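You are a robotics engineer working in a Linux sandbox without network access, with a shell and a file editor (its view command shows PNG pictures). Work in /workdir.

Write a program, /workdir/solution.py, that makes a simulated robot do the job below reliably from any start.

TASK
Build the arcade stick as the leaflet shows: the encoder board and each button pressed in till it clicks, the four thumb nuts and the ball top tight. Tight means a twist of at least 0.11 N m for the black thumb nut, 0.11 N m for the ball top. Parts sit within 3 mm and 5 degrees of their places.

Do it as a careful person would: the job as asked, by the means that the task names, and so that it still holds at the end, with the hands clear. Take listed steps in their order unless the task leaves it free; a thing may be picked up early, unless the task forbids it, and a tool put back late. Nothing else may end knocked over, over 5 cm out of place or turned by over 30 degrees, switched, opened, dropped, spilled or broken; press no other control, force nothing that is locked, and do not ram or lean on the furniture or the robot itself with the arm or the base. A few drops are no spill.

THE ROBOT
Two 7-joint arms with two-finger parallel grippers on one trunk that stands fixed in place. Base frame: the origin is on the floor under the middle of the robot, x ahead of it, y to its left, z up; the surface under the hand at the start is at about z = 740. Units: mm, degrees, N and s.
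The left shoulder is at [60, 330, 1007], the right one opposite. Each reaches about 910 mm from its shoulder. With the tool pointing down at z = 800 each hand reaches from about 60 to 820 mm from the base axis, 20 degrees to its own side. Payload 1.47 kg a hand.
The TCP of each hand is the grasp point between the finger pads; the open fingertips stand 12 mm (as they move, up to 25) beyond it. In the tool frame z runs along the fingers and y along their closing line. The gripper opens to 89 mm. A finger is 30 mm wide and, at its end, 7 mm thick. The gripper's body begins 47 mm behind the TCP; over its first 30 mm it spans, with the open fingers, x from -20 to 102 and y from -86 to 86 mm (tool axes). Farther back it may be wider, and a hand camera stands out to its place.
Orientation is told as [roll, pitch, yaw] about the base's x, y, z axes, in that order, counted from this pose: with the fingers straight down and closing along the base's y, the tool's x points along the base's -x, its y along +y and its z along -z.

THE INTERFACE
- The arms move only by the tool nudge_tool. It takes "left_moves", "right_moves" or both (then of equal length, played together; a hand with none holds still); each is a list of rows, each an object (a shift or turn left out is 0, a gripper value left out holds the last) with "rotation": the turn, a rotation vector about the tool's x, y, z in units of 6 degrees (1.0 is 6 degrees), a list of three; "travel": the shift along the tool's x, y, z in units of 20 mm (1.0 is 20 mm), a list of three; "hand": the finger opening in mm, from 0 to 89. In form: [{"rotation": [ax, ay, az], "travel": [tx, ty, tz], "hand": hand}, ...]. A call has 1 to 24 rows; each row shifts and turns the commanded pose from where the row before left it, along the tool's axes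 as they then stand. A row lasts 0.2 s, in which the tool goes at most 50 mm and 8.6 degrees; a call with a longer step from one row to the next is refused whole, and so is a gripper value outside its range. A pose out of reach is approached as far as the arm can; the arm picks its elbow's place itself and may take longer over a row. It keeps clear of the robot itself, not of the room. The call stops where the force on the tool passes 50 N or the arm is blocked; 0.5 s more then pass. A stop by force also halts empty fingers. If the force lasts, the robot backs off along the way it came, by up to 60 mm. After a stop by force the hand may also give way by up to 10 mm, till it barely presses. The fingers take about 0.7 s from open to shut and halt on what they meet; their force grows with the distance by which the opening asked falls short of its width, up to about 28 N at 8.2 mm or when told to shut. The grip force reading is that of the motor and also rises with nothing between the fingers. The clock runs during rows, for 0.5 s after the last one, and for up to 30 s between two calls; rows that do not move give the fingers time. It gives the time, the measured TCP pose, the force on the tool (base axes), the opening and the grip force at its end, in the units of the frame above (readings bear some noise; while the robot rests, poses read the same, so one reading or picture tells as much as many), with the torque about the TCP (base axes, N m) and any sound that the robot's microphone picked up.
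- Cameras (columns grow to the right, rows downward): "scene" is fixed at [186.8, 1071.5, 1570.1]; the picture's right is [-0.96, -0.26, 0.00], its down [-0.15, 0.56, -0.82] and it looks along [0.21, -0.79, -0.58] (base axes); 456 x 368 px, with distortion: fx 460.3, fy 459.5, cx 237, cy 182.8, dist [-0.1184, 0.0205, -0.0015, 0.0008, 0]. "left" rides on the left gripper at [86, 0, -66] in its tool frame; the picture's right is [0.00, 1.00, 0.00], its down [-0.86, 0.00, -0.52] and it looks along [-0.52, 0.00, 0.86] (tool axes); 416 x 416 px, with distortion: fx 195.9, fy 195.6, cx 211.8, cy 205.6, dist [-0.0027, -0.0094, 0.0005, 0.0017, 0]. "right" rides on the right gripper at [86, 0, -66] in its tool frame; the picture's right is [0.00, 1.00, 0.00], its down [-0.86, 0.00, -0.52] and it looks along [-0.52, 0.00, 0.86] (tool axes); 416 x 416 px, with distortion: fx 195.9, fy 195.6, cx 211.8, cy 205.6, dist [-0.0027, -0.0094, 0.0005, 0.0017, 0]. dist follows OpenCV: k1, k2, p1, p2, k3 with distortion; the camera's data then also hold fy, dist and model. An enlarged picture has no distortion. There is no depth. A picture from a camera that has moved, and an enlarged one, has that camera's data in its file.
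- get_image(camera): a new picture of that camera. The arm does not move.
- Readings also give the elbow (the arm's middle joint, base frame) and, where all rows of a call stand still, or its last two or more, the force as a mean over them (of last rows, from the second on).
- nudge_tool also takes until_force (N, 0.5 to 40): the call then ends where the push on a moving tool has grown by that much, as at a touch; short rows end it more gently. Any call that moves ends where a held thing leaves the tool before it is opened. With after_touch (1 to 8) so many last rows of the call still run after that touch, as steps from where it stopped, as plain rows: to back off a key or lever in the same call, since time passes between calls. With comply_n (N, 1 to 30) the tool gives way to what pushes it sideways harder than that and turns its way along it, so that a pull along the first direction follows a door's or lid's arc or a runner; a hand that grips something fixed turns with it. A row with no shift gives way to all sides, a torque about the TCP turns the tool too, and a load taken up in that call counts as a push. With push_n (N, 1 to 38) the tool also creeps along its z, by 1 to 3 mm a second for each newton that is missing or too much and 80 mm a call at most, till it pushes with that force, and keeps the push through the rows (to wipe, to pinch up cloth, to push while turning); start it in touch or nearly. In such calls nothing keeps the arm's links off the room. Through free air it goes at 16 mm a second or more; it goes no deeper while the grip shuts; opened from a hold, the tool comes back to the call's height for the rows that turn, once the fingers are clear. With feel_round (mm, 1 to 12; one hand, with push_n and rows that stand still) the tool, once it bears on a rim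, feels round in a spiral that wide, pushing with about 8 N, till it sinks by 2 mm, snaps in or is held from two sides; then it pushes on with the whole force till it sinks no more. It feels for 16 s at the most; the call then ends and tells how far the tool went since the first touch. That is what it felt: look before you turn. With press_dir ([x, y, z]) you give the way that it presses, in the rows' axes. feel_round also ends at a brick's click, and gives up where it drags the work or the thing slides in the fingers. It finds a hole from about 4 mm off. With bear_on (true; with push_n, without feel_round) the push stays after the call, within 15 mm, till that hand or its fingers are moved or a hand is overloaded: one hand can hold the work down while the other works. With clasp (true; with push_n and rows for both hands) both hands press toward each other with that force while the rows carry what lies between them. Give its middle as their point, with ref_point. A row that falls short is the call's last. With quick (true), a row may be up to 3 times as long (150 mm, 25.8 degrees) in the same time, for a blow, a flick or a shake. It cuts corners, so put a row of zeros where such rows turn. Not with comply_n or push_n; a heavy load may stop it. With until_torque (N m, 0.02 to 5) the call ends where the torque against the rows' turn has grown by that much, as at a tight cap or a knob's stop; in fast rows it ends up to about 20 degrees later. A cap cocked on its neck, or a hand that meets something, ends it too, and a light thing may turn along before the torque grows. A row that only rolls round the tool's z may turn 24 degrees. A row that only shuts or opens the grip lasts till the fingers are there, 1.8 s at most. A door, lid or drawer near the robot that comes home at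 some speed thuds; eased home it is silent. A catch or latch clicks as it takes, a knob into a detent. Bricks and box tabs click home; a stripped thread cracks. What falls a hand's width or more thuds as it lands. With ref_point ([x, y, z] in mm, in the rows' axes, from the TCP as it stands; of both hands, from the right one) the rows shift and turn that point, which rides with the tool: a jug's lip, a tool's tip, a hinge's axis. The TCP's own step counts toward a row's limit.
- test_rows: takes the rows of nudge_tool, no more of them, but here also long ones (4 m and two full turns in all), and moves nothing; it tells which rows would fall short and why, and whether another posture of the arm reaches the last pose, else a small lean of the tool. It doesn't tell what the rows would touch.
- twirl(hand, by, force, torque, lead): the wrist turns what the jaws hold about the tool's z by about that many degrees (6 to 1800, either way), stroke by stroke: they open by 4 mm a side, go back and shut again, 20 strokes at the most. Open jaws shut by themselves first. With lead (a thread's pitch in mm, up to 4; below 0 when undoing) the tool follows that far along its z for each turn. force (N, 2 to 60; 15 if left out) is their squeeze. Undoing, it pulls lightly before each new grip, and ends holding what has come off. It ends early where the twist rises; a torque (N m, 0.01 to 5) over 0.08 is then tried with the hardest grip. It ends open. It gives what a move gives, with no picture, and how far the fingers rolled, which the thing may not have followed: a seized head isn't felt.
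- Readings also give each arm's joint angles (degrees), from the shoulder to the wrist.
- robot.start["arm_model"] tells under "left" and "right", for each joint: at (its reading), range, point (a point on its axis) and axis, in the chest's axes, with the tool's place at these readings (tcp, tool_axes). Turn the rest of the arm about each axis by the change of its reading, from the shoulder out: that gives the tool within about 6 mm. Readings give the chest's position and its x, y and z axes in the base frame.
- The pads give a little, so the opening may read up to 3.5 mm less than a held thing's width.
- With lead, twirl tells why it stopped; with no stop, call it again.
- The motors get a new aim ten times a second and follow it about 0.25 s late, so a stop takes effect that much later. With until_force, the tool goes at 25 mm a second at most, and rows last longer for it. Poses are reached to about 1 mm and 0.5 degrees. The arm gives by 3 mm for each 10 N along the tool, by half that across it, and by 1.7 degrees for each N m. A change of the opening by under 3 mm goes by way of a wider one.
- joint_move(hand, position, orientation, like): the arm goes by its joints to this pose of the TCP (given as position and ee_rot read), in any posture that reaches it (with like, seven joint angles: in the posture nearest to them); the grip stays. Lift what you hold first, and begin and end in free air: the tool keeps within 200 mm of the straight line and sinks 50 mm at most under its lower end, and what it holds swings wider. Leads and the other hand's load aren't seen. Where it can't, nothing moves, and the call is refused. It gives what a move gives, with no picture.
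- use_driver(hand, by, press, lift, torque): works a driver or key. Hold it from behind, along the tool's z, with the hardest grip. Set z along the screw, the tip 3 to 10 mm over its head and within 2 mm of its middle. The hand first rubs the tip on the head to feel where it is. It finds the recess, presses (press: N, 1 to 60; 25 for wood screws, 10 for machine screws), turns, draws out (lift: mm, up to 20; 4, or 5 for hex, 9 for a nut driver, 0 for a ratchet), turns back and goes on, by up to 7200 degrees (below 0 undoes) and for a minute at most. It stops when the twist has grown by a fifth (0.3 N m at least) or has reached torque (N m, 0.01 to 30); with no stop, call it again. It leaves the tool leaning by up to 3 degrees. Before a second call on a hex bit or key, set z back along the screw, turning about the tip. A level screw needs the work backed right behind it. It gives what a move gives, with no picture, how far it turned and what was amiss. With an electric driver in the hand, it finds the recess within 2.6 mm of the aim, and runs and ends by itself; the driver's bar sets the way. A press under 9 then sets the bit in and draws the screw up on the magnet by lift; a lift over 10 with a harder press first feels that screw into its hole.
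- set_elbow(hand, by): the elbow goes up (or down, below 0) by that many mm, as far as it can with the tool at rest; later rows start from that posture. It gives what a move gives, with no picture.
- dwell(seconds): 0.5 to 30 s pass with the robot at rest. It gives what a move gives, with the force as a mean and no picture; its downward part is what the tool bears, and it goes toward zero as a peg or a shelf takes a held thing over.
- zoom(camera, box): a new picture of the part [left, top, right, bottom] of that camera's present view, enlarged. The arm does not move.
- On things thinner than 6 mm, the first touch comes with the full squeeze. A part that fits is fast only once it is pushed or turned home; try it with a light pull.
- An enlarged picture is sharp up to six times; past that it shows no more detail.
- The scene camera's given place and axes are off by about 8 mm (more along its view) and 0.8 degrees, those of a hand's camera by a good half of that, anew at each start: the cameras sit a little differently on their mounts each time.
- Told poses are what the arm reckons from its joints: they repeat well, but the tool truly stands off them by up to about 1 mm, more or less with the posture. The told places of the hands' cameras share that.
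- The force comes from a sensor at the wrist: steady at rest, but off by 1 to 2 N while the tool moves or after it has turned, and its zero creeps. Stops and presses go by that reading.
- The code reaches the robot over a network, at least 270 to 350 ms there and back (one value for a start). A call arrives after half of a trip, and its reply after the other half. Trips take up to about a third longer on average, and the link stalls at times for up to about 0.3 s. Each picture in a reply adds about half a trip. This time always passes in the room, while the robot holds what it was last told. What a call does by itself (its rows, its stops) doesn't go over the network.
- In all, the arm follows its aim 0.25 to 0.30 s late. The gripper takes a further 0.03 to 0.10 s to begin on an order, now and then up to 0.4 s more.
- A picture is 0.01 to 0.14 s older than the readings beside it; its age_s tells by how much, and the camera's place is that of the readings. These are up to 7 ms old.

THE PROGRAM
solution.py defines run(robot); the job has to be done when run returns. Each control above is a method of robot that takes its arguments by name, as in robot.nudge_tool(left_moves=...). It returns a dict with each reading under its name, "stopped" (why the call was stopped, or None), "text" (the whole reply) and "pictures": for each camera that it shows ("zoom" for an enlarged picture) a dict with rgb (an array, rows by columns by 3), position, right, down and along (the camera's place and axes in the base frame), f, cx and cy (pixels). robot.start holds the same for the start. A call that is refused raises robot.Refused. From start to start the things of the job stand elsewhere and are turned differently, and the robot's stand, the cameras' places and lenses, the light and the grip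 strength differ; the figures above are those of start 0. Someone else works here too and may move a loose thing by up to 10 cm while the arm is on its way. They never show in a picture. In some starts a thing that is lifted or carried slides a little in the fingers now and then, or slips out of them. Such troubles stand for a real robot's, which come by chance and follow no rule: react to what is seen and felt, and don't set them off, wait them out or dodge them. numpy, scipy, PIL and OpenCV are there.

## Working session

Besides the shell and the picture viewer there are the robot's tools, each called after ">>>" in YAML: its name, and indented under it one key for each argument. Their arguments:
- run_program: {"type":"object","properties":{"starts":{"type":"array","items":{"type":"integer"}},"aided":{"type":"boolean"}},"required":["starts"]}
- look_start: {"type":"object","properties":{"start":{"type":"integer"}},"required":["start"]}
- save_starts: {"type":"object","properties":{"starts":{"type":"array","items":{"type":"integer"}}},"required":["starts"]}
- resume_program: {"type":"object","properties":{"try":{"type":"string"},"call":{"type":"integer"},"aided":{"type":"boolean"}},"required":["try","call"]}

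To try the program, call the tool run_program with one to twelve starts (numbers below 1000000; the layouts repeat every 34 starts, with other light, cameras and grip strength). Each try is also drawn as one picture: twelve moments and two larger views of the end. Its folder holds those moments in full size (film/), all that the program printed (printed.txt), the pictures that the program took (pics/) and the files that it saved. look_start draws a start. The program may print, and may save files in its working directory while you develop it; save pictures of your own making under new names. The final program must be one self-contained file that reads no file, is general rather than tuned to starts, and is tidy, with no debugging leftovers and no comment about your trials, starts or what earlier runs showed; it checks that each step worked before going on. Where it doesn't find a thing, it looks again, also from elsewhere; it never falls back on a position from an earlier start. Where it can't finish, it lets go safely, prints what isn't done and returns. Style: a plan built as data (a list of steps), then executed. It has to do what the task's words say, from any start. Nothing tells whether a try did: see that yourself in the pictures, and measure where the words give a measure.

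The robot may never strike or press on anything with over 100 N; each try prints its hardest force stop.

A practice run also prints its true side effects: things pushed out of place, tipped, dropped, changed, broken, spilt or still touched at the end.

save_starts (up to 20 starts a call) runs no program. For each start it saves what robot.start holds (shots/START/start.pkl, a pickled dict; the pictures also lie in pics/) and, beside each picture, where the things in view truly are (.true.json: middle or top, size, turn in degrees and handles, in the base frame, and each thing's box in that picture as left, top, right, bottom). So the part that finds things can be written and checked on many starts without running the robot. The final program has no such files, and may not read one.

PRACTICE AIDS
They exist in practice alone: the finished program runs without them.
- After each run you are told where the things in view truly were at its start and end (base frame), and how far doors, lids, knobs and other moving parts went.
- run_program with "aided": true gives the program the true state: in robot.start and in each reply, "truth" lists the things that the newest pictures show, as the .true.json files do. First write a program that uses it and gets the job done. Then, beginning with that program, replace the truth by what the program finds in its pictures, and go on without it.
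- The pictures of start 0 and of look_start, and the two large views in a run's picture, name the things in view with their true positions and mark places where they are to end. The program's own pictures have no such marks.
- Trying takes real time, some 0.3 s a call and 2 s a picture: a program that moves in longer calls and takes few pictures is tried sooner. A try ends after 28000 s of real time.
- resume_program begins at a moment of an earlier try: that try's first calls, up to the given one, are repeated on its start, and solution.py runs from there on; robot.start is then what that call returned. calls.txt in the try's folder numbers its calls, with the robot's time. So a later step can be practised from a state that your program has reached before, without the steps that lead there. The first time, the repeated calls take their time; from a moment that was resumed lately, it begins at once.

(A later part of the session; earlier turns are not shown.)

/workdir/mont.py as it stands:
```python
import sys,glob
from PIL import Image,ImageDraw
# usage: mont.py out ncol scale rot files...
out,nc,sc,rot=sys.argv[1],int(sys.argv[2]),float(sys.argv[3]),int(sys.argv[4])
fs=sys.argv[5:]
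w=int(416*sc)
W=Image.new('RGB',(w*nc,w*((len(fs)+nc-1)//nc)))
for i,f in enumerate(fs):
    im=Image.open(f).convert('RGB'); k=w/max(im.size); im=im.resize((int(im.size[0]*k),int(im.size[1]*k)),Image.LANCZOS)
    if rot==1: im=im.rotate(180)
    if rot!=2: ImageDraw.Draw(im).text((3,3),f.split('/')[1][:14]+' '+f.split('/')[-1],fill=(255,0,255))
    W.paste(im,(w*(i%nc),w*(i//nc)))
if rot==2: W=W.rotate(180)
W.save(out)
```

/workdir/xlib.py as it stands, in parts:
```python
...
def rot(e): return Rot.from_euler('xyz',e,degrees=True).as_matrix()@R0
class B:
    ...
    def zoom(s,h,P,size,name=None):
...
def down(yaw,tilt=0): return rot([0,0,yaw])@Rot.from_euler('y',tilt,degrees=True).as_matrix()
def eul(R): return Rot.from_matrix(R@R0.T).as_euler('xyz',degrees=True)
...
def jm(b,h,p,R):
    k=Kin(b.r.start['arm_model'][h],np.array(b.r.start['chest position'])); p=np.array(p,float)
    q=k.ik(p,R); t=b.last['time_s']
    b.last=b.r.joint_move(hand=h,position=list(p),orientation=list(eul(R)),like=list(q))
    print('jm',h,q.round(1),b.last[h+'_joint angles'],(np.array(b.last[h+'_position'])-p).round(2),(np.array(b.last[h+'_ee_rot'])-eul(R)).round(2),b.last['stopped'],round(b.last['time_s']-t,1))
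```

View /workdir/my/l.png

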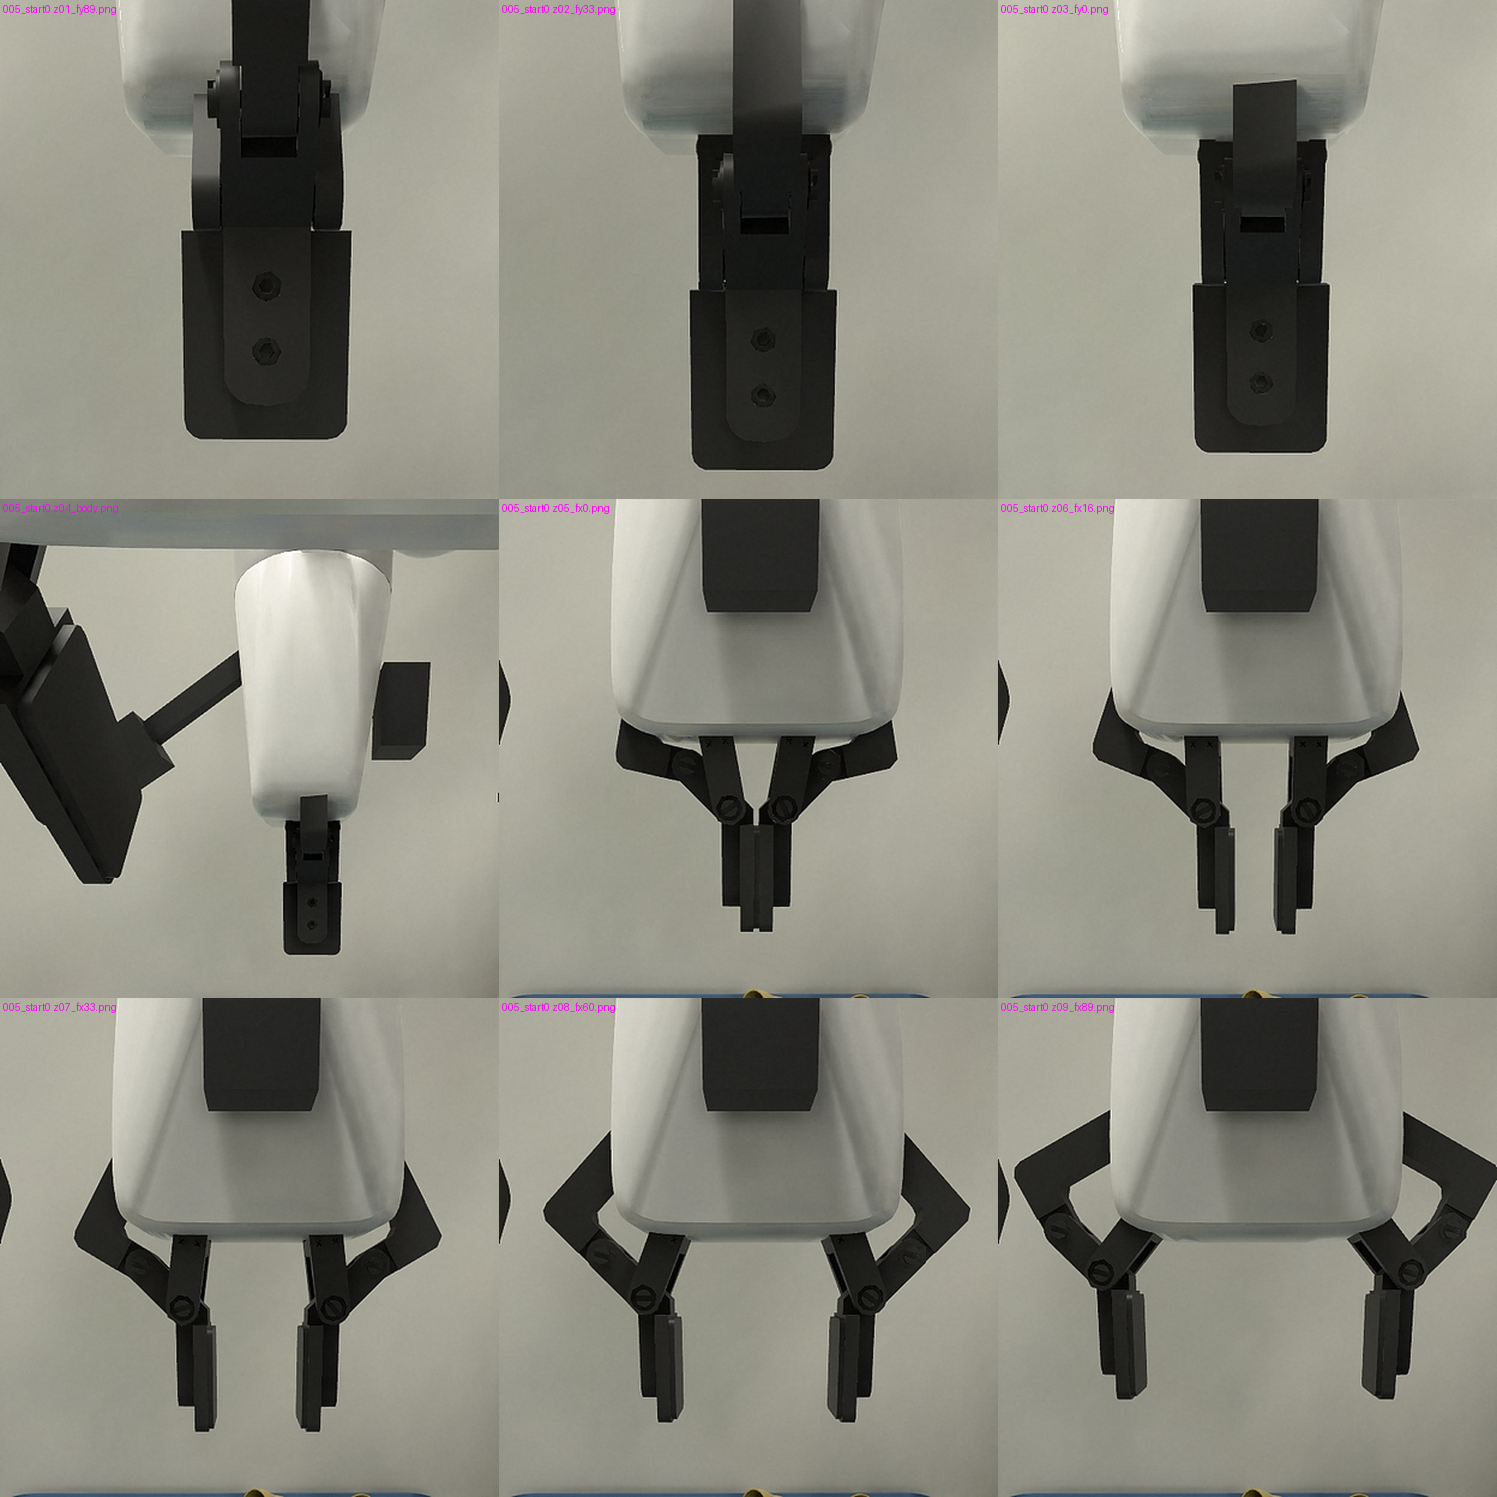

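```bash
cd /workdir; python3 - <<'E'
import pickle
for s in (0,1,2,35):
    d=pickle.load(open(f'shots/{s}/start.pkl','rb'))
    for c in ('left','right'):
        p=d['pictures'][c]; print(p['f'],p['fy'],p['cx'],p['cy'],p['dist'],(p['position']-d[c+'_position']).round(1),p['right'],p['along'],d[c+'_ee_rot'])
E
cat xlib.py - > solution.py <<'E'
import time
def run(robot):
    b=B(robot); out={}
    P=[t for t in robot.start['truth'] if t['name']=='button panel'][0]['centre']
    C=np.array([P[0]+30,P[1]-270,780.])
    def go(h,cam,R):
        jm(b,h,np.array(cam)-R@[86,0,-66],R); print('   F',b.last[h+'_wrist_force'],b.last[h+'_wrist_torque'],round(time.time()%1000))
    def shot(h,name,box=None,size=0):
        pic=robot.zoom(camera=h,box=box)['pictures']['zoom'] if box else b.zoom(h,C,size)
        pic['read']={k:v for k,v in b.last.items() if k.startswith(h)}; out[name]=pic
    b.truth={(t['name'],tuple(t['centre'])):t for t in robot.start['truth']}
    jm(b,'right',[400,-400,1080],down(90))
    for h,s in (('left',1),('right',-1)):
        go(h,[460,100,1120],down(180,-13)); shot(h,h+'_over',[0,0,416,416])
        for i,(yaw,tilt,d,dx) in enumerate([(180,-13,270,0),(180,10,290,-50),(180,-35,270,40),(180+s*90,-13,310,0),(180-s*90,-13,310,0),(180-s*170,-13,270,0)]):
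            go(h,C+[dx,0,d],down(yaw,tilt)); shot(h,f'{h}_cal{i}',size=360)
            if i==0: shot(h,h+'_fingers',[60,160,360,380])
        for i,(x,y) in enumerate([(-130,250),(130,250),(130,0),(-130,0)] if s>0 else [(-130,-210),(130,-210),(130,-420),(-130,-420)]):
            go(h,[C[0]+x,C[1]+y,1090],down(180,-13)); shot(h,f'{h}_sur{i}',[95,0,329,234])
        jm(b,h,[400,s*400,1080],down(180))
    pickle.dump(out,open('data.pkl','wb'))
    print('.'*1500)
E
python3 -c "
from xlib import *
print(down(180,-13)@[-.517,0,.856], eul(down(0,-13)))"
```

```text
195.9 195.6 211.8 205.6 [-0.0027 -0.0094  0.0005  0.0017  0.    ] [-86.9   0.3  65.9] [ 1.2e-03  1.0e+00 -7.0e-04] [ 0.5175 -0.0012 -0.8556] [0.0, 0.0, 0.0]
195.9 195.6 211.8 205.6 [-0.0027 -0.0094  0.0005  0.0017  0.    ] [-87.2   1.3  66.3] [ 1.2e-03  1.0e+00 -7.0e-04] [ 0.5169 -0.0011 -0.856 ] [0.0, 0.0, 0.0]
195.9 195.6 211.8 205.6 [-0.0027 -0.0094  0.0005  0.0017  0.    ] [-86.2  -0.3  65.8] [-8.e-04  1.e+00  4.e-04] [ 5.161e-01  7.000e-04 -8.566e-01] [0.0, 0.0, 0.1]
195.9 195.6 211.8 205.6 [-0.0027 -0.0094  0.0005  0.0017  0.    ] [-85.9  -0.9  66.3] [3.e-04 1.e+00 6.e-04] [ 5.158e-01  4.000e-04 -8.568e-01] [0.0, 0.0, 0.0]
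195.9 195.6 211.8 205.6 [-0.0027 -0.0094  0.0005  0.0017  0.    ] [-86.3   0.1  65.7] [ 5.0e-04  1.0e+00 -1.3e-03] [ 0.5189 -0.0013 -0.8548] [0.0, -0.1, 0.0]
195.9 195.6 211.8 205.6 [-0.0027 -0.0094  0.0005  0.0017  0.    ] [-85.9   0.6  66.3] [ 6.0e-04  1.0e+00 -1.6e-03] [ 0.5181 -0.0017 -0.8553] [0.0, -0.1, 0.0]
195.9 195.6 211.8 205.6 [-0.0027 -0.0094  0.0005  0.0017  0.    ] [-86.5  -0.7  65.8] [-0.0023  1.      0.0022] [ 0.5178  0.0031 -0.8556] [0.1, 0.0, 0.0]
195.9 195.6 211.8 205.6 [-0.0027 -0.0094  0.0005  0.0017  0.    ] [-86.9  -1.8  66.1] [-0.0042  1.      0.0015] [ 0.5174  0.0035 -0.8558] [0.0, 0.0, 0.2]
[-6.96307426e-01  8.52730660e-17 -7.17761080e-01] [  0. -13.   0.]
```

```bash
cd /workdir; sed -i 's/,-13/,13/g; s/(180,10,290,-50),(180,-35,270,40)/(180,-10,290,110),(180,35,270,-60)/' solution.py; grep -n "290" solution.py
```

```text
83:        for i,(yaw,tilt,d,dx) in enumerate([(180,13,270,0),(180,-10,290,110),(180,35,270,-60),(180+s*90,13,310,0),(180-s*90,13,310,0),(180-s*170,13,270,0)]):
```

>>> run_program:
  starts: [0,1,2,3]
  aided: true

```text
start 0: the program ran to its end; ended at 81 s after 49 calls; force stops 0; side effects: none; picture: runs/006_start0/film.png
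truly, at the start (base frame, mm): lever unit middle [490.0, -123.0, 797.0], turned 179.0 degrees; button panel middle [408.0, 345.0, 774.0], turned 0.0 degrees; shaft sleeve middle [544.0, -144.0, 767.0], turned 50.0 degrees; dust washer middle [286.0, -55.0, 764.0], turned -90.0 degrees; encoder board middle [573.0, -233.0, 754.0], turned 146.0 degrees; black thumb nut middle [327.0, -132.0, 758.0], turned 131.0 degrees; black thumb nut middle [248.0, 231.0, 758.0], turned -62.0 degrees; black thumb nut middle [390.0, 218.0, 758.0], turned 42.0 degrees; black thumb nut middle [545.0, -27.0, 758.0], turned -96.0 degrees; large button middle [273.0, -140.0, 764.0], turned 61.0 degrees; large button middle [574.0, -354.0, 764.0], turned 80.0 degrees; large button middle [405.0, -118.0, 764.0], turned 134.0 degrees; large button middle [370.0, -390.0, 753.0], turned -177.0 degrees; large button middle [501.0, -313.0, 764.0], turned -153.0 degrees; large button middle [494.0, -374.0, 753.0], turned -81.0 degrees; large button middle [383.0, -223.0, 764.0], turned -32.0 degrees
truly, at the end (base frame, mm): lever unit middle [490.0, -123.0, 797.0], turned 179.0 degrees; button panel middle [408.0, 345.0, 774.0], turned 0.0 degrees; shaft sleeve middle [544.0, -144.0, 767.0], turned 50.0 degrees; dust washer middle [286.0, -55.0, 764.0], turned -90.0 degrees; encoder board middle [573.0, -233.0, 754.0], turned 146.0 degrees; black thumb nut middle [327.0, -132.0, 758.0], turned 131.0 degrees; black thumb nut middle [248.0, 231.0, 758.0], turned -62.0 degrees; black thumb nut middle [390.0, 218.0, 758.0], turned 42.0 degrees; black thumb nut middle [545.0, -27.0, 758.0], turned -96.0 degrees; large button middle [273.0, -140.0, 764.0], turned 61.0 degrees; large button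 middle [574.0, -354.0, 764.0], turned 80.0 degrees; large button middle [405.0, -118.0, 764.0], turned 134.0 degrees; large button middle [370.0, -390.0, 753.0], turned -177.0 degrees; large button middle [501.0, -313.0, 764.0], turned -153.0 degrees; large button middle [494.0, -374.0, 753.0], turned -81.0 degrees; large button middle [383.0, -223.0, 764.0], turned -32.0 degrees
, -51.3, 1.7, 153.0, -9.8, 71.1, 57.7] [ 0.65 -0.3  -0.05] [   0.    -0.  -359.9] None 5.2
   F [9.8, 8.0, -2.9] [-1.17, 1.32, -0.31] 71
jm right [ 26.2  -7.8   0.  122.5  -7.1  53.8  29.8] [25.1, -7.8, 1.2, 122.4, -6.9, 54.0, 29.5] [-0.35  0.6   0.65] [   0.    -0.  -359.8] None 3.1
   F [9.7, 8.0, -3.2] [-1.17, 1.3, -0.31] 74
jm right [ -2.2 -16.7   0.  131.4   0.6  52.3  -2.5] [-1.7, -16.4, -0.3, 131.2, 0.4, 52.3, -2.4] [ 0.95  1.1  -0.25] [ 1.000e-01 -1.000e-01 -3.598e+02] None 2.9
   F [9.9, 8.3, -2.8] [-1.21, 1.34, -0.31] 77
jm right [ -6.9 -80.1   0.  162.8   1.5  84.4  -6.8] [-2.4, -78.7, -2.2, 162.4, -1.1, 83.3, -3.4] [5.15 1.2  0.55] [-3.000e-01 -0.000e+00 -3.598e+02] stopped (right hand): the arm was blocked (upper arm on something outside); the commanded pose is now the measured one 3.7
   F [9.8, 7.9, -2.4] [-1.14, 1.33, -0.29] 81
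jm right [-11.6 -25.5   0.  122.9  -0.   82.6 -11.6] [-10.8, -25.3, -0.6, 122.7, -0.4, 82.7, -11.2] [-0.1 -0.1  0.2] [ 0.1 -0.2 -0.1] None 3.3
............................................................................................................................................................................................................................................................................................................................................................................................................................................................................................................................................................................................................................................................................................................................................................................................................................................................................................................................................................................................................................................................................................................................................................................................................................................................................................................................................................................................................................................................................................................................................................

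start 1: the program crashed; ended at 56 s after 34 calls; force stops 0; side effects: none; picture: runs/006_start1/film.png
truly, at the start (base frame, mm): lever unit middle [527.0, -146.0, 797.0], turned -161.0 degrees; button panel middle [458.0, 345.0, 774.0], turned 0.0 degrees; shaft sleeve middle [526.0, 227.0, 767.0], turned -7.0 degrees; dust washer middle [336.0, -55.0, 764.0], turned -90.0 degrees; encoder board middle [609.0, -333.0, 753.0], turned -126.0 degrees; black thumb nut middle [279.0, 277.0, 747.0], turned 163.0 degrees; black thumb nut middle [368.0, 27.0, 758.0], turned 77.0 degrees; black thumb nut middle [314.0, 51.0, 758.0], turned 88.0 degrees; black thumb nut middle [325.0, -134.0, 758.0], turned 131.0 degrees; large button middle [609.0, -28.0, 764.0], turned 14.0 degrees; large button middle [388.0, -258.0, 764.0], turned -94.0 degrees; large button middle [626.0, -213.0, 764.0], turned 163.0 degrees; large button middle [534.0, -227.0, 764.0], turned -16.0 degrees; large button middle [454.0, -379.0, 753.0], turned -35.0 degrees; large button middle [429.0, -315.0, 764.0], turned 127.0 degrees; large button middle [261.0, -229.0, 755.0], turned 122.0 degrees
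truly, at the end (base frame, mm): lever unit middle [527.0, -146.0, 797.0], turned -161.0 degrees; button panel middle [458.0, 345.0, 774.0], turned 0.0 degrees; shaft sleeve middle [526.0, 227.0, 767.0], turned -7.0 degrees; dust washer middle [336.0, -55.0, 764.0], turned -90.0 degrees; encoder board middle [609.0, -333.0, 753.0], turned -126.0 degrees; black thumb nut middle [279.0, 277.0, 747.0], turned 163.0 degrees; black thumb nut middle [368.0, 27.0, 758.0], turned 77.0 degrees; black thumb nut middle [314.0, 51.0, 758.0], turned 88.0 degrees; black thumb nut middle [325.0, -134.0, 758.0], turned 131.0 degrees; large button middle [609.0, -28.0, 764.0], turned 14.0 degrees; large button middle [388.0, -258.0, 764.0], turned -94.0 degrees; large button middle [626.0, -213.0, 764.0], turned 163.0 degrees; large button middle [534.0, -227.0, 764.0], turned -16.0 degrees; large button middle [454.0, -379.0, 753.0], turned -35.0 degrees; large button middle [429.0, -315.0, 764.0], turned 127.0 degrees; large button middle [261.0, -229.0, 755.0], turned 122.0 degrees
, 0.0, 159.7, -0.3, 73.5, 1.6] [-0.05  0.3   0.05] [   0.    -0.  -359.9] None 4.5
   F [-1.5, -1.7, 2.8] [0.28, -0.21, 0.02] 35
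jm left [  0.6  -7.    0.  122.   -0.2  52.    0.7] [1.3, -6.9, -0.6, 121.8, -0.3, 52.1, 0.8] [ 0.35 -0.3   0.05] [ 0.  -0.1  0. ] None 3.0
   F [-1.6, -1.5, 2.7] [0.24, -0.22, 0.01] 38
jm left [ 29.8   6.    0.  106.7  -7.7  56.2  33.5] [28.1, 5.9, 1.6, 106.8, -7.8, 56.3, 33.5] [0.35 1.7  0.25] [ 0.000e+00 -1.000e-01 -3.599e+02] None 3.0
   F [-1.3, -1.6, 2.9] [0.26, -0.16, 0.01] 41
jm left [ 54.4 -32.9   0.  142.8 -11.9  63.   59.2] [52.0, -32.8, 1.9, 142.7, -10.5, 62.8, 58.1] [ 0.65 -0.2   0.05] [ 1.000e-01 -1.000e-01 -3.598e+02] None 3.2
   F [-1.2, -1.9, 2.9] [0.29, -0.16, 0.02] 44
jm left [-11.7 -25.4   0.  122.9  -0.   82.5 -11.7] [-11.0, -25.4, -0.4, 122.9, -0.2, 82.4, -11.1] [ 0.7 -0.1 -0.3] [ 0.000e+00  1.000e-01 -3.598e+02] None 3.1
jm right [ 56.6   6.5   0.  100.2 -11.8  66.5  60.7] [55.4, 6.3, 1.2, 100.3, -11.7, 66.6, 60.5] [ 0.25 -1.    0.25] [-0.1 -0.2  0. ] None 3.2
   F [-0.3, 0.5, 0.2] [-0.1, -0.04, -0.01] 50
jm right [ 52.1   7.9   0.  110.1 -12.6  54.6  58.7] [52.3, 8.0, -0.4, 110.0, -12.2, 54.6, 58.4] [ 0.05 -0.   -0.15] [-0.1 -0.2  0. ] None 2.6
   F [-0.3, 0.5, 0.0] [-0.1, -0.05, -0.01] 52
jm right [39.8 34.5  0.  59.3  6.4 93.8 39.8] [39.7, 34.5, 0.2, 59.4, 6.3, 93.7, 40.1] [-0.25  0.5  -0.24] [ 0.   0.  -0.2] None 3.3
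   F [-0.5, 0.6, 0.3] [-0.1, -0.08, 0.02] 56
jm right [ 59.3   2.3   0.  125.3 -46.4  42.9  91.6] [56.7, 2.2, 2.7, 125.4, -46.9, 43.1, 92.0] [-0.41 -0.1   0.39] [ 0.0e+00  2.0e-01 -3.6e+02] None 3.0
   F [-0.2, 0.7, 0.7] [-0.11, 0.03, -0.06] 59
Traceback (most recent call last):
  File "solution.py", line 84, in run
    go(h,C+[dx,0,d],down(yaw,tilt)); shot(h,f'{h}_cal{i}',size=360)
    ~~^^^^^^^^^^^^^^^^^^^^^^^^^^^^^
  File "solution.py", line 75, in go
    jm(b,h,np.array(cam)-R@[86,0,-66],R); print('   F',b.last[h+'_wrist_force'],b.last[h+'_wrist_torque'],round(time.time()%1000))
    ~~^^^^^^^^^^^^^^^^^^^^^^^^^^^^^^^^^^
  File "solution.py", line 67, in jm
    b.last=b.r.joint_move(hand=h,position=list(p),orientation=list(eul(R)),like=list(q))
                                                                                ~~~~^^^
TypeError: 'NoneType' object is not iterable

start 2: the program crashed; ended at 56 s after 34 calls; force stops 0; side effects: none; picture: runs/006_start2/film.png
truly, at the start (base frame, mm): lever unit middle [608.0, -272.0, 786.0], turned 3.0 degrees; button panel middle [408.0, 395.0, 774.0], turned 0.0 degrees; shaft sleeve middle [400.0, -148.0, 767.0], turned 8.0 degrees; dust washer middle [286.0, -5.0, 764.0], turned -90.0 degrees; encoder board middle [534.0, -126.0, 759.0], turned -83.0 degrees; black thumb nut middle [209.0, 73.0, 747.0], turned 102.0 degrees; black thumb nut middle [512.0, 270.0, 758.0], turned -112.0 degrees; black thumb nut middle [294.0, 278.0, 758.0], turned -60.0 degrees; black thumb nut middle [546.0, 273.0, 758.0], turned 64.0 degrees; large button middle [634.0, -201.0, 753.0], turned 27.0 degrees; large button middle [243.0, -266.0, 764.0], turned -24.0 degrees; large button middle [551.0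, -2.0, 764.0], turned -88.0 degrees; large button middle [462.0, -66.0, 764.0], turned -162.0 degrees; large button middle [288.0, -128.0, 764.0], turned -143.0 degrees; large button middle [342.0, -231.0, 764.0], turned -20.0 degrees; large button middle [450.0, -324.0, 753.0], turned -158.0 degrees
truly, at the end (base frame, mm): lever unit middle [608.0, -272.0, 786.0], turned 3.0 degrees; button panel middle [408.0, 395.0, 774.0], turned 0.0 degrees; shaft sleeve middle [400.0, -148.0, 767.0], turned 8.0 degrees; dust washer middle [286.0, -5.0, 764.0], turned -90.0 degrees; encoder board middle [534.0, -126.0, 759.0], turned -83.0 degrees; black thumb nut middle [209.0, 73.0, 747.0], turned 102.0 degrees; black thumb nut middle [512.0, 270.0, 758.0], turned -112.0 degrees; black thumb nut middle [294.0, 278.0, 758.0], turned -60.0 degrees; black thumb nut middle [546.0, 273.0, 758.0], turned 64.0 degrees; large button middle [634.0, -201.0, 753.0], turned 27.0 degrees; large button middle [243.0, -266.0, 764.0], turned -24.0 degrees; large button middle [551.0, -2.0, 764.0], turned -88.0 degrees; large button middle [462.0, -66.0, 764.0], turned -162.0 degrees; large button middle [288.0, -128.0, 764.0], turned -143.0 degrees; large button middle [342.0, -231.0, 764.0], turned -20.0 degrees; large button middle [450.0, -324.0, 753.0], turned -158.0 degrees
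 -0.1, 162.4, 4.1, 83.4, -19.3] [-0.05  0.1  -0.55] [-1.000e-01 -1.000e-01 -3.598e+02] None 4.1
   F [1.0, 0.1, -2.2] [0.1, 0.15, -0.02] 39
jm left [ -6.5 -16.2   0.  131.    1.8  52.3  -7.4] [-6.5, -16.2, 0.1, 131.0, 1.8, 52.4, -7.4] [-0.25 -0.6  -0.15] [-0.1 -0.1  0. ] None 2.8
   F [1.2, 0.3, -1.4] [0.07, 0.2, -0.02] 42
jm left [ 27.4  -6.9   0.  121.5  -7.3  54.1  31.1] [26.7, -7.1, 0.5, 121.6, -7.2, 54.0, 31.1] [-0.35  0.8  -0.15] [ 1.000e-01 -0.000e+00 -3.598e+02] None 3.1
   F [0.8, 0.3, -1.6] [0.06, 0.13, -0.03] 45
jm left [ 57.7 -49.2   0.  151.9 -11.6  70.6  61. ] [55.2, -49.4, 1.7, 152.0, -9.9, 70.4, 59.1] [-0.45  1.2   0.15] [ 0.1 -0.2 -0.1] None 2.3
   F [1.3, -0.2, -1.5] [0.13, 0.2, 0.0] 48
jm left [-11.6 -25.5   0.  122.9   0.   82.6 -11.6] [-11.2, -25.6, -0.2, 123.1, -0.3, 82.5, -11.5] [-0.4 -0.1 -0.5] [-0.2  0.  -0.2] None 3.7
jm right [ 56.7   6.4   0.  100.2 -11.8  66.6  60.7] [54.4, 6.6, 2.2, 100.0, -11.8, 66.7, 60.5] [ 0.85 -0.5  -0.25] [ 0.000e+00 -2.000e-01 -3.599e+02] None 3.2
   F [0.4, 1.0, -1.7] [-0.23, 0.06, 0.02] 54
jm right [ 59.8  10.5   0.  106.3 -13.4  57.3  66.5] [56.2, 10.6, 3.8, 106.2, -14.0, 57.6, 66.7] [ 0.35 -0.6  -0.25] [ 1.000e-01 -2.000e-01 -3.599e+02] None 1.7
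   F [0.5, 1.0, -1.9] [-0.23, 0.07, 0.03] 56
jm right [46.3 33.7  0.  60.8  7.2 92.4 46.2] [45.5, 33.9, 1.3, 60.5, 6.5, 92.5, 46.5] [ 0.15  0.2  -0.24] [   0.    0. -360.] None 3.6
   F [0.9, 1.2, -1.4] [-0.27, 0.23, 0.08] 60
jm right [ 68.3   6.6   0.  119.3 -44.7  49.3  96.9] [65.3, 6.6, 3.1, 119.2, -44.9, 49.6, 97.2] [-0.61  0.2   0.09] [-0.1 -0.1 -0.2] None 2.8
   F [-0.4, 0.9, -2.0] [-0.18, -0.18, -0.04] 63
Traceback (most recent call last):
  File "solution.py", line 84, in run
    go(h,C+[dx,0,d],down(yaw,tilt)); shot(h,f'{h}_cal{i}',size=360)
    ~~^^^^^^^^^^^^^^^^^^^^^^^^^^^^^
  File "solution.py", line 75, in go
    jm(b,h,np.array(cam)-R@[86,0,-66],R); print('   F',b.last[h+'_wrist_force'],b.last[h+'_wrist_torque'],round(time.time()%1000))
    ~~^^^^^^^^^^^^^^^^^^^^^^^^^^^^^^^^^^
  File "solution.py", line 67, in jm
    b.last=b.r.joint_move(hand=h,position=list(p),orientation=list(eul(R)),like=list(q))
                                                                                ~~~~^^^
TypeError: 'NoneType' object is not iterable

start 3: the program crashed; ended at 54 s after 34 calls; force stops 0; side effects: none; picture: runs/006_start3/film.png
truly, at the start (base frame, mm): lever unit middle [686.0, -282.0, 786.0], turned 67.0 degrees; button panel middle [458.0, 345.0, 774.0], turned 0.0 degrees; shaft sleeve middle [393.0, -123.0, 767.0], turned 135.0 degrees; dust washer middle [336.0, -55.0, 764.0], turned -90.0 degrees; encoder board middle [612.0, -331.0, 759.0], turned -88.0 degrees; black thumb nut middle [556.0, 213.0, 758.0], turned 142.0 degrees; black thumb nut middle [356.0, -139.0, 758.0], turned 75.0 degrees; black thumb nut middle [314.0, 124.0, 758.0], turned -70.0 degrees; black thumb nut middle [487.0, 359.0, 758.0],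 turned -80.0 degrees; large button middle [323.0, -214.0, 764.0], turned -11.0 degrees; large button middle [379.0, -272.0, 764.0], turned 53.0 degrees; large button middle [608.0, -48.0, 764.0], turned -68.0 degrees; large button middle [584.0, -143.0, 764.0], turned -98.0 degrees; large button middle [308.0, -300.0, 764.0], turned -84.0 degrees; large button middle [387.0, -204.0, 764.0], turned 149.0 degrees; large button middle [291.0, -132.0, 764.0], turned -91.0 degrees
truly, at the end (base frame, mm): lever unit middle [686.0, -282.0, 786.0], turned 67.0 degrees; button panel middle [458.0, 345.0, 774.0], turned 0.0 degrees; shaft sleeve middle [393.0, -123.0, 767.0], turned 135.0 degrees; dust washer middle [336.0, -55.0, 764.0], turned -90.0 degrees; encoder board middle [612.0, -331.0, 759.0], turned -88.0 degrees; black thumb nut middle [556.0, 213.0, 758.0], turned 142.0 degrees; black thumb nut middle [356.0, -139.0, 758.0], turned 75.0 degrees; black thumb nut middle [314.0, 124.0, 758.0], turned -70.0 degrees; black thumb nut middle [487.0, 359.0, 758.0], turned -80.0 degrees; large button middle [323.0, -214.0, 764.0], turned -11.0 degrees; large button middle [379.0, -272.0, 764.0], turned 53.0 degrees; large button middle [608.0, -48.0, 764.0], turned -68.0 degrees; large button middle [584.0, -143.0, 764.0], turned -98.0 degrees; large button middle [387.0, -204.0, 764.0], turned 149.0 degrees; large button middle [291.0, -132.0, 764.0], turned -91.0 degrees; large button middle [514.0, -165.0, 764.0], turned -73.0 degrees
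 73.5   1.6] [1.5, -66.2, 0.2, 159.8, -0.3, 73.4, 1.6] [ 0.35 -0.1  -0.65] [-0.1 -0.  -0.1] None 4.5
   F [0.1, 0.0, 2.9] [-0.02, 0.13, -0.01] 39
jm left [  0.6  -7.    0.  122.   -0.2  52.    0.7] [1.1, -6.9, -0.4, 121.9, -0.4, 52.2, 0.8] [ 0.25 -0.1  -0.05] [-0.1 -0.1 -0.1] None 2.7
   F [0.3, -0.1, 3.2] [-0.01, 0.18, 0.01] 42
jm left [ 29.8   5.9   0.  106.7  -7.7  56.3  33.5] [29.3, 6.0, 0.6, 106.5, -7.8, 56.5, 33.7] [-0.35 -0.7   0.35] [-1.0e-01 -1.0e-01 -3.6e+02] None 2.2
   F [-0.2, -0.1, 3.4] [-0.01, 0.12, 0.0] 44
jm left [ 54.4 -33.    0.  142.8 -11.8  63.   59.2] [52.1, -33.0, 2.0, 142.9, -10.7, 62.8, 58.3] [-0.05 -0.    0.35] [ 0.000e+00  1.000e-01 -3.598e+02] None 2.3
   F [0.3, -0.1, 3.0] [0.01, 0.19, 0.0] 46
jm left [-11.6 -25.4   0.  122.8   0.   82.6 -11.6] [-11.2, -25.5, -0.4, 122.9, -0.2, 82.5, -11.2] [0.3 0.6 0.1] [-1.000e-01  1.000e-01 -3.597e+02] None 2.9
jm right [ 56.7   6.5   0.  100.2 -11.8  66.6  60.7] [55.8, 6.5, 1.0, 100.1, -12.0, 66.7, 61.0] [-0.75  0.7   0.25] [ 0. -0.  0.] None 2.4
   F [0.8, 0.9, 0.4] [-0.16, 0.08, 0.04] 52
jm right [ 52.1   7.9   0.  110.  -12.6  54.6  58.7] [52.6, 7.9, -0.5, 110.0, -12.5, 54.8, 58.7] [-0.35 -0.1   0.55] [ 0.1 -0.   0. ] None 1.8
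   F [1.2, 0.7, 0.4] [-0.14, 0.14, 0.04] 54
jm right [39.8 34.6  0.  59.2  6.4 93.9 39.8] [39.7, 34.7, 0.1, 59.0, 6.4, 94.0, 39.7] [-0.15  0.3   0.16] [-1.000e-01 -1.000e-01 -3.599e+02] None 3.0
   F [1.5, 0.4, 0.3] [-0.1, 0.18, 0.07] 57
jm right [ 59.3   2.3   0.  125.3 -46.4  42.9  91.6] [56.9, 2.2, 2.5, 125.5, -46.8, 43.0, 92.0] [-0.31 -0.2   0.19] [-0.1  0.2 -0.1] None 2.8
   F [0.9, 0.0, 0.6] [-0.03, 0.1, 0.07] 60
Traceback (most recent call last):
  File "solution.py", line 84, in run
    go(h,C+[dx,0,d],down(yaw,tilt)); shot(h,f'{h}_cal{i}',size=360)
    ~~^^^^^^^^^^^^^^^^^^^^^^^^^^^^^
  File "solution.py", line 75, in go
    jm(b,h,np.array(cam)-R@[86,0,-66],R); print('   F',b.last[h+'_wrist_force'],b.last[h+'_wrist_torque'],round(time.time()%1000))
    ~~^^^^^^^^^^^^^^^^^^^^^^^^^^^^^^^^^^
  File "solution.py", line 67, in jm
    b.last=b.r.joint_move(hand=h,position=list(p),orientation=list(eul(R)),like=list(q))
                                                                                ~~~~^^^
TypeError: 'NoneType' object is not iterable
```

```bash
cd /workdir; D=$(ls -d runs/*start0 | tail -1); cat $D/printed.txt | cut -c1-200
```

```text
jm right [-11.6 -25.5   0.  122.9  -0.   82.6  78.4] [-12.1, -25.4, 0.4, 122.7, 0.2, 82.6, 78.0] [0.3 0.2 0.1] [ 0.  -0.1  0.2] None 2.4
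jm left [ 39.  -22.9   0.  131.1  -9.2  61.9  42.6] [35.8, -22.7, 2.7, 130.9, -7.9, 61.9, 41.3] [0.45 0.1  0.15] [-0.1 -0.1 -0.1] None 4.5
   F [-0.5, 1.4, 1.1] [-0.2, -0.03, -0.06] 8
jm left [ 43.7 -19.9   0.  140.  -11.5  51.   50.2] [41.5, -19.9, 2.0, 140.0, -10.6, 51.1, 49.4] [-0.45  0.3  -0.55] [-0.2 -0.1 -0.2] None 1.7
   F [-0.5, 1.6, 1.1] [-0.25, -0.02, -0.06] 10
jm left [ 30.5   5.    0.  101.    5.1  82.7  29.5] [36.7, 5.4, -6.5, 100.7, 5.6, 82.9, 29.0] [ 0.25 -0.3  -1.14] [-1.0e-01 -2.0e-01 -3.6e+02] None 2.7
   F [-0.5, 1.0, 1.0] [-0.16, -0.13, 0.02] 14
jm left [ 52.3 -28.5   0.  155.6 -45.8  39.3  85.1] [50.0, -28.5, 2.3, 155.7, -44.5, 38.7, 84.4] [-0.11  0.7  -0.31] [-1.000e-01  1.000e-01 -3.599e+02] None 2.5
   F [-0.4, 1.3, 1.2] [-0.16, 0.06, -0.13] 17
jm left [ 45.   11.6   0.   95.1  -9.2  82.6 136.9] [41.0, 11.6, 4.4, 95.1, -9.9, 82.8, 137.4] [-0.2   0.15 -0.15] [-0.1 -0.1 -0.1] None 2.7
   F [-0.6, 1.0, 0.5] [-0.18, -0.1, -0.04] 21
jm left [ 20.2 -14.3   0.  127.1  13.7  63.3 -75.5] [23.4, -14.3, -2.9, 127.2, 12.9, 63.1, -74.8] [-0.5  -0.15 -0.25] [ 0.1 -0.   0. ] None 5.6
   F [-0.4, 0.7, 0.7] [-0.09, -0.07, 0.01] 26
jm left [  25.2   15.9    0.    95.7    7.6   79.3 -146.9] [25.4, 15.9, -0.2, 95.5, 7.6, 79.3, -146.9] [ 0.3  -0.47  0.55] [ 0.  -0.1  0. ] None 2.9
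   F [-0.5, 0.3, 0.5] [-0.06, -0.1, 0.01] 29
jm left [  2.3 -80.4   0.  162.8  -0.5  84.5   2.3] [2.1, -80.5, 0.0, 162.9, -0.4, 84.5, 2.2] [-0.15  0.1  -0.35] [ 0.000e+00  1.000e-01 -3.599e+02] None 4.4
   F [-0.1, 1.2, 1.0] [-0.19, 0.03, -0.06] 33
jm left [  0.7 -16.7   0.  131.5  -0.2  52.2   0.8] [1.8, -16.7, -1.0, 131.4, -0.6, 52.3, 1.1] [ 0.35 -0.2   0.05] [ 0. -0.  0.] None 2.7
   F [-0.5, 1.4, 1.1] [-0.21, -0.04, -0.06] 36
jm left [ 32.8  -2.1   0.  116.2  -8.5  55.3  37. ] [28.5, -1.9, 4.4, 115.9, -8.6, 55.6, 37.2] [-0.15 -0.4  -0.25] [-3.0e-01 -1.0e-01 -3.6e+02] None 2.2
   F [-0.5, 1.2, 1.1] [-0.19, -0.03, -0.06] 38
jm left [ 62.9 -38.7   0.  146.1 -12.6  67.1  67.2] [60.3, -39.0, 2.1, 146.3, -11.0, 66.7, 65.9] [-0.45  0.1   0.25] [ 2.000e-01  1.000e-01 -3.599e+02] None 2.3
   F [-0.9, 1.5, 1.1] [-0.23, -0.1, -0.07] 40
jm left [-11.6 -25.5   0.  122.9  -0.   82.6 -11.6] [-11.2, -25.2, -0.3, 122.7, -0.2, 82.7, -11.2] [ 0.3  0.5 -0.3] [-1.000e-01 -2.000e-01 -3.598e+02] None 3.2
jm right [ 56.7   6.4   0.  100.2 -11.8  66.6  60.7] [54.3, 6.6, 2.3, 100.0, -11.9, 66.9, 60.9] [ 0.85 -0.6  -0.25] [ 0.1 -0.2 -0.2] None 3.1
   F [9.4, 7.9, -2.7] [-1.16, 1.28, -0.3] 46
jm right [ 56.7   2.6   0.  116.4 -13.4  54.5  63.9] [53.8, 2.6, 2.8, 116.2, -13.3, 54.9, 63.9] [ 0.65 -1.1   0.45] [ 0.1 -0.2 -0.2] None 1.8
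   F [9.9, 8.1, -2.9] [-1.18, 1.33, -0.31] 48
jm right [43.  24.2  0.  75.3  6.8 87.9 42.3] [42.5, 24.1, 0.6, 75.4, 6.6, 87.6, 42.6] [ 0.45 -0.3  -0.44] [-0.1  0.1 -0.2] None 2.8
   F [9.8, 7.3, -2.5] [-1.06, 1.5, 0.15] 51
jm right [ 65.4  -1.7   0.  129.4 -46.1  46.4  96.4] [62.7, -1.7, 2.7, 129.4, -46.0, 46.3, 96.4] [ 0.19 -0.4   0.09] [ 0. -0.  0.] None 3.3
   F [9.7, 8.3, -2.9] [-1.03, 0.91, -0.75] 54
jm right [ 54.6  40.7   0.   51.3  -7.6  98.6 144.2] [55.8, 40.7, -2.5, 51.3, -6.0, 98.5, 143.4] [ 1.   -0.35  0.35] [ 0.1 -0.1  0. ] None 3.0
   F [7.0, 5.9, -2.3] [-0.94, 1.01, -0.27] 58
jm right [ 37.6  -0.5   0.  113.5  11.9  59.5 -57.8] [32.9, -0.3, 4.6, 113.3, 12.0, 59.6, -58.1] [ 0.8  -0.05 -0.15] [ 0.  -0.   0.2] None 5.4
   F [6.8, 5.6, -2.1] [-0.74, 0.98, 0.2] 63
jm right [  37.5   33.2    0.    70.4    9.6   85.4 -134. ] [35.0, 33.5, 3.9, 69.9, 7.5, 85.5, -132.9] [0.6  0.17 0.55] [-0.1 -0.   0. ] None 3.0
   F [0.6, 0.8, 0.1] [-0.1, 0.09, 0.02] 66
jm right [ 56.5 -51.3   0.  152.9 -11.4  71.4  59.5] [54.0, -51.3, 1.7, 153.0, -9.8, 71.1, 57.7] [ 0.65 -0.3  -0.05] [   0.    -0.  -359.9] None 5.2
   F [9.8, 8.0, -2.9] [-1.17, 1.32, -0.31] 71
jm right [ 26.2  -7.8   0.  122.5  -7.1  53.8  29.8] [25.1, -7.8, 1.2, 122.4, -6.9, 54.0, 29.5] [-0.35  0.6   0.65] [   0.    -0.  -359.8] None 3.1
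   F [9.7, 8.0, -3.2] [-1.17, 1.3, -0.31] 74
jm right [ -2.2 -16.7   0.  131.4   0.6  52.3  -2.5] [-1.7, -16.4, -0.3, 131.2, 0.4, 52.3, -2.4] [ 0.95  1.1  -0.25] [ 1.000e-01 -1.000e-01 -3.598e+02] None 2.9
   F [9.9, 8.3, -2.8] [-1.21, 1.34, -0.31] 77
jm right [ -6.9 -80.1   0.  162.8   1.5  84.4  -6.8] [-2.4, -78.7, -2.2, 162.4, -1.1, 83.3, -3.4] [5.15 1.2  0.55] [-3.000e-01 -0.000e+00 -3.598e+02] stopped (right hand): the arm was blocked (upper a
   F [9.8, 7.9, -2.4] [-1.14, 1.33, -0.29] 81
jm right [-11.6 -25.5   0.  122.9  -0.   82.6 -11.6] [-10.8, -25.3, -0.6, 122.7, -0.4, 82.7, -11.2] [-0.1 -0.1  0.2] [ 0.1 -0.2 -0.1] None 3.3
........................................................................................................................................................................................................
```

```bash
cd /workdir
cat > /tmp/v.py <<'E'
import pickle,numpy as np,cv2
from xlib import *
d=pickle.load(open('runs/006_start0/data.pkl','rb'))
ims=[]
for k,p in d.items():
    h=k.split('_')[0]; r=p['read']; R=rot(r[h+'_ee_rot'])
    print(k,p['rgb'].shape,p['f'],p['cx'],p['cy'],(R.T@(p['position']-r[h+'_position'])).round(2),(R.T@p['along']).round(4),(R.T@p['right']).round(4))
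    im=np.zeros((416,416,3),'u1'); a=p['rgb']; im[:a.shape[0],:a.shape[1]]=a[:416,:416]; ims.append(im)
ims=[ims[i] for i in (0,1,2,3,4,5,8,9,20,21,22,23)]
cv2.imwrite('my/l.png',np.vstack([np.hstack(ims[i:i+4]) for i in range(0,12,4)])[...,::-1])
E
PYTHONPATH=. python3 /tmp/v.py | head -14
```

```text
Traceback (most recent call last):
  File "/tmp/v.py", line 1, in <module>
    import pickle,numpy as np,cv2
ModuleNotFoundError: No module named 'cv2'
```

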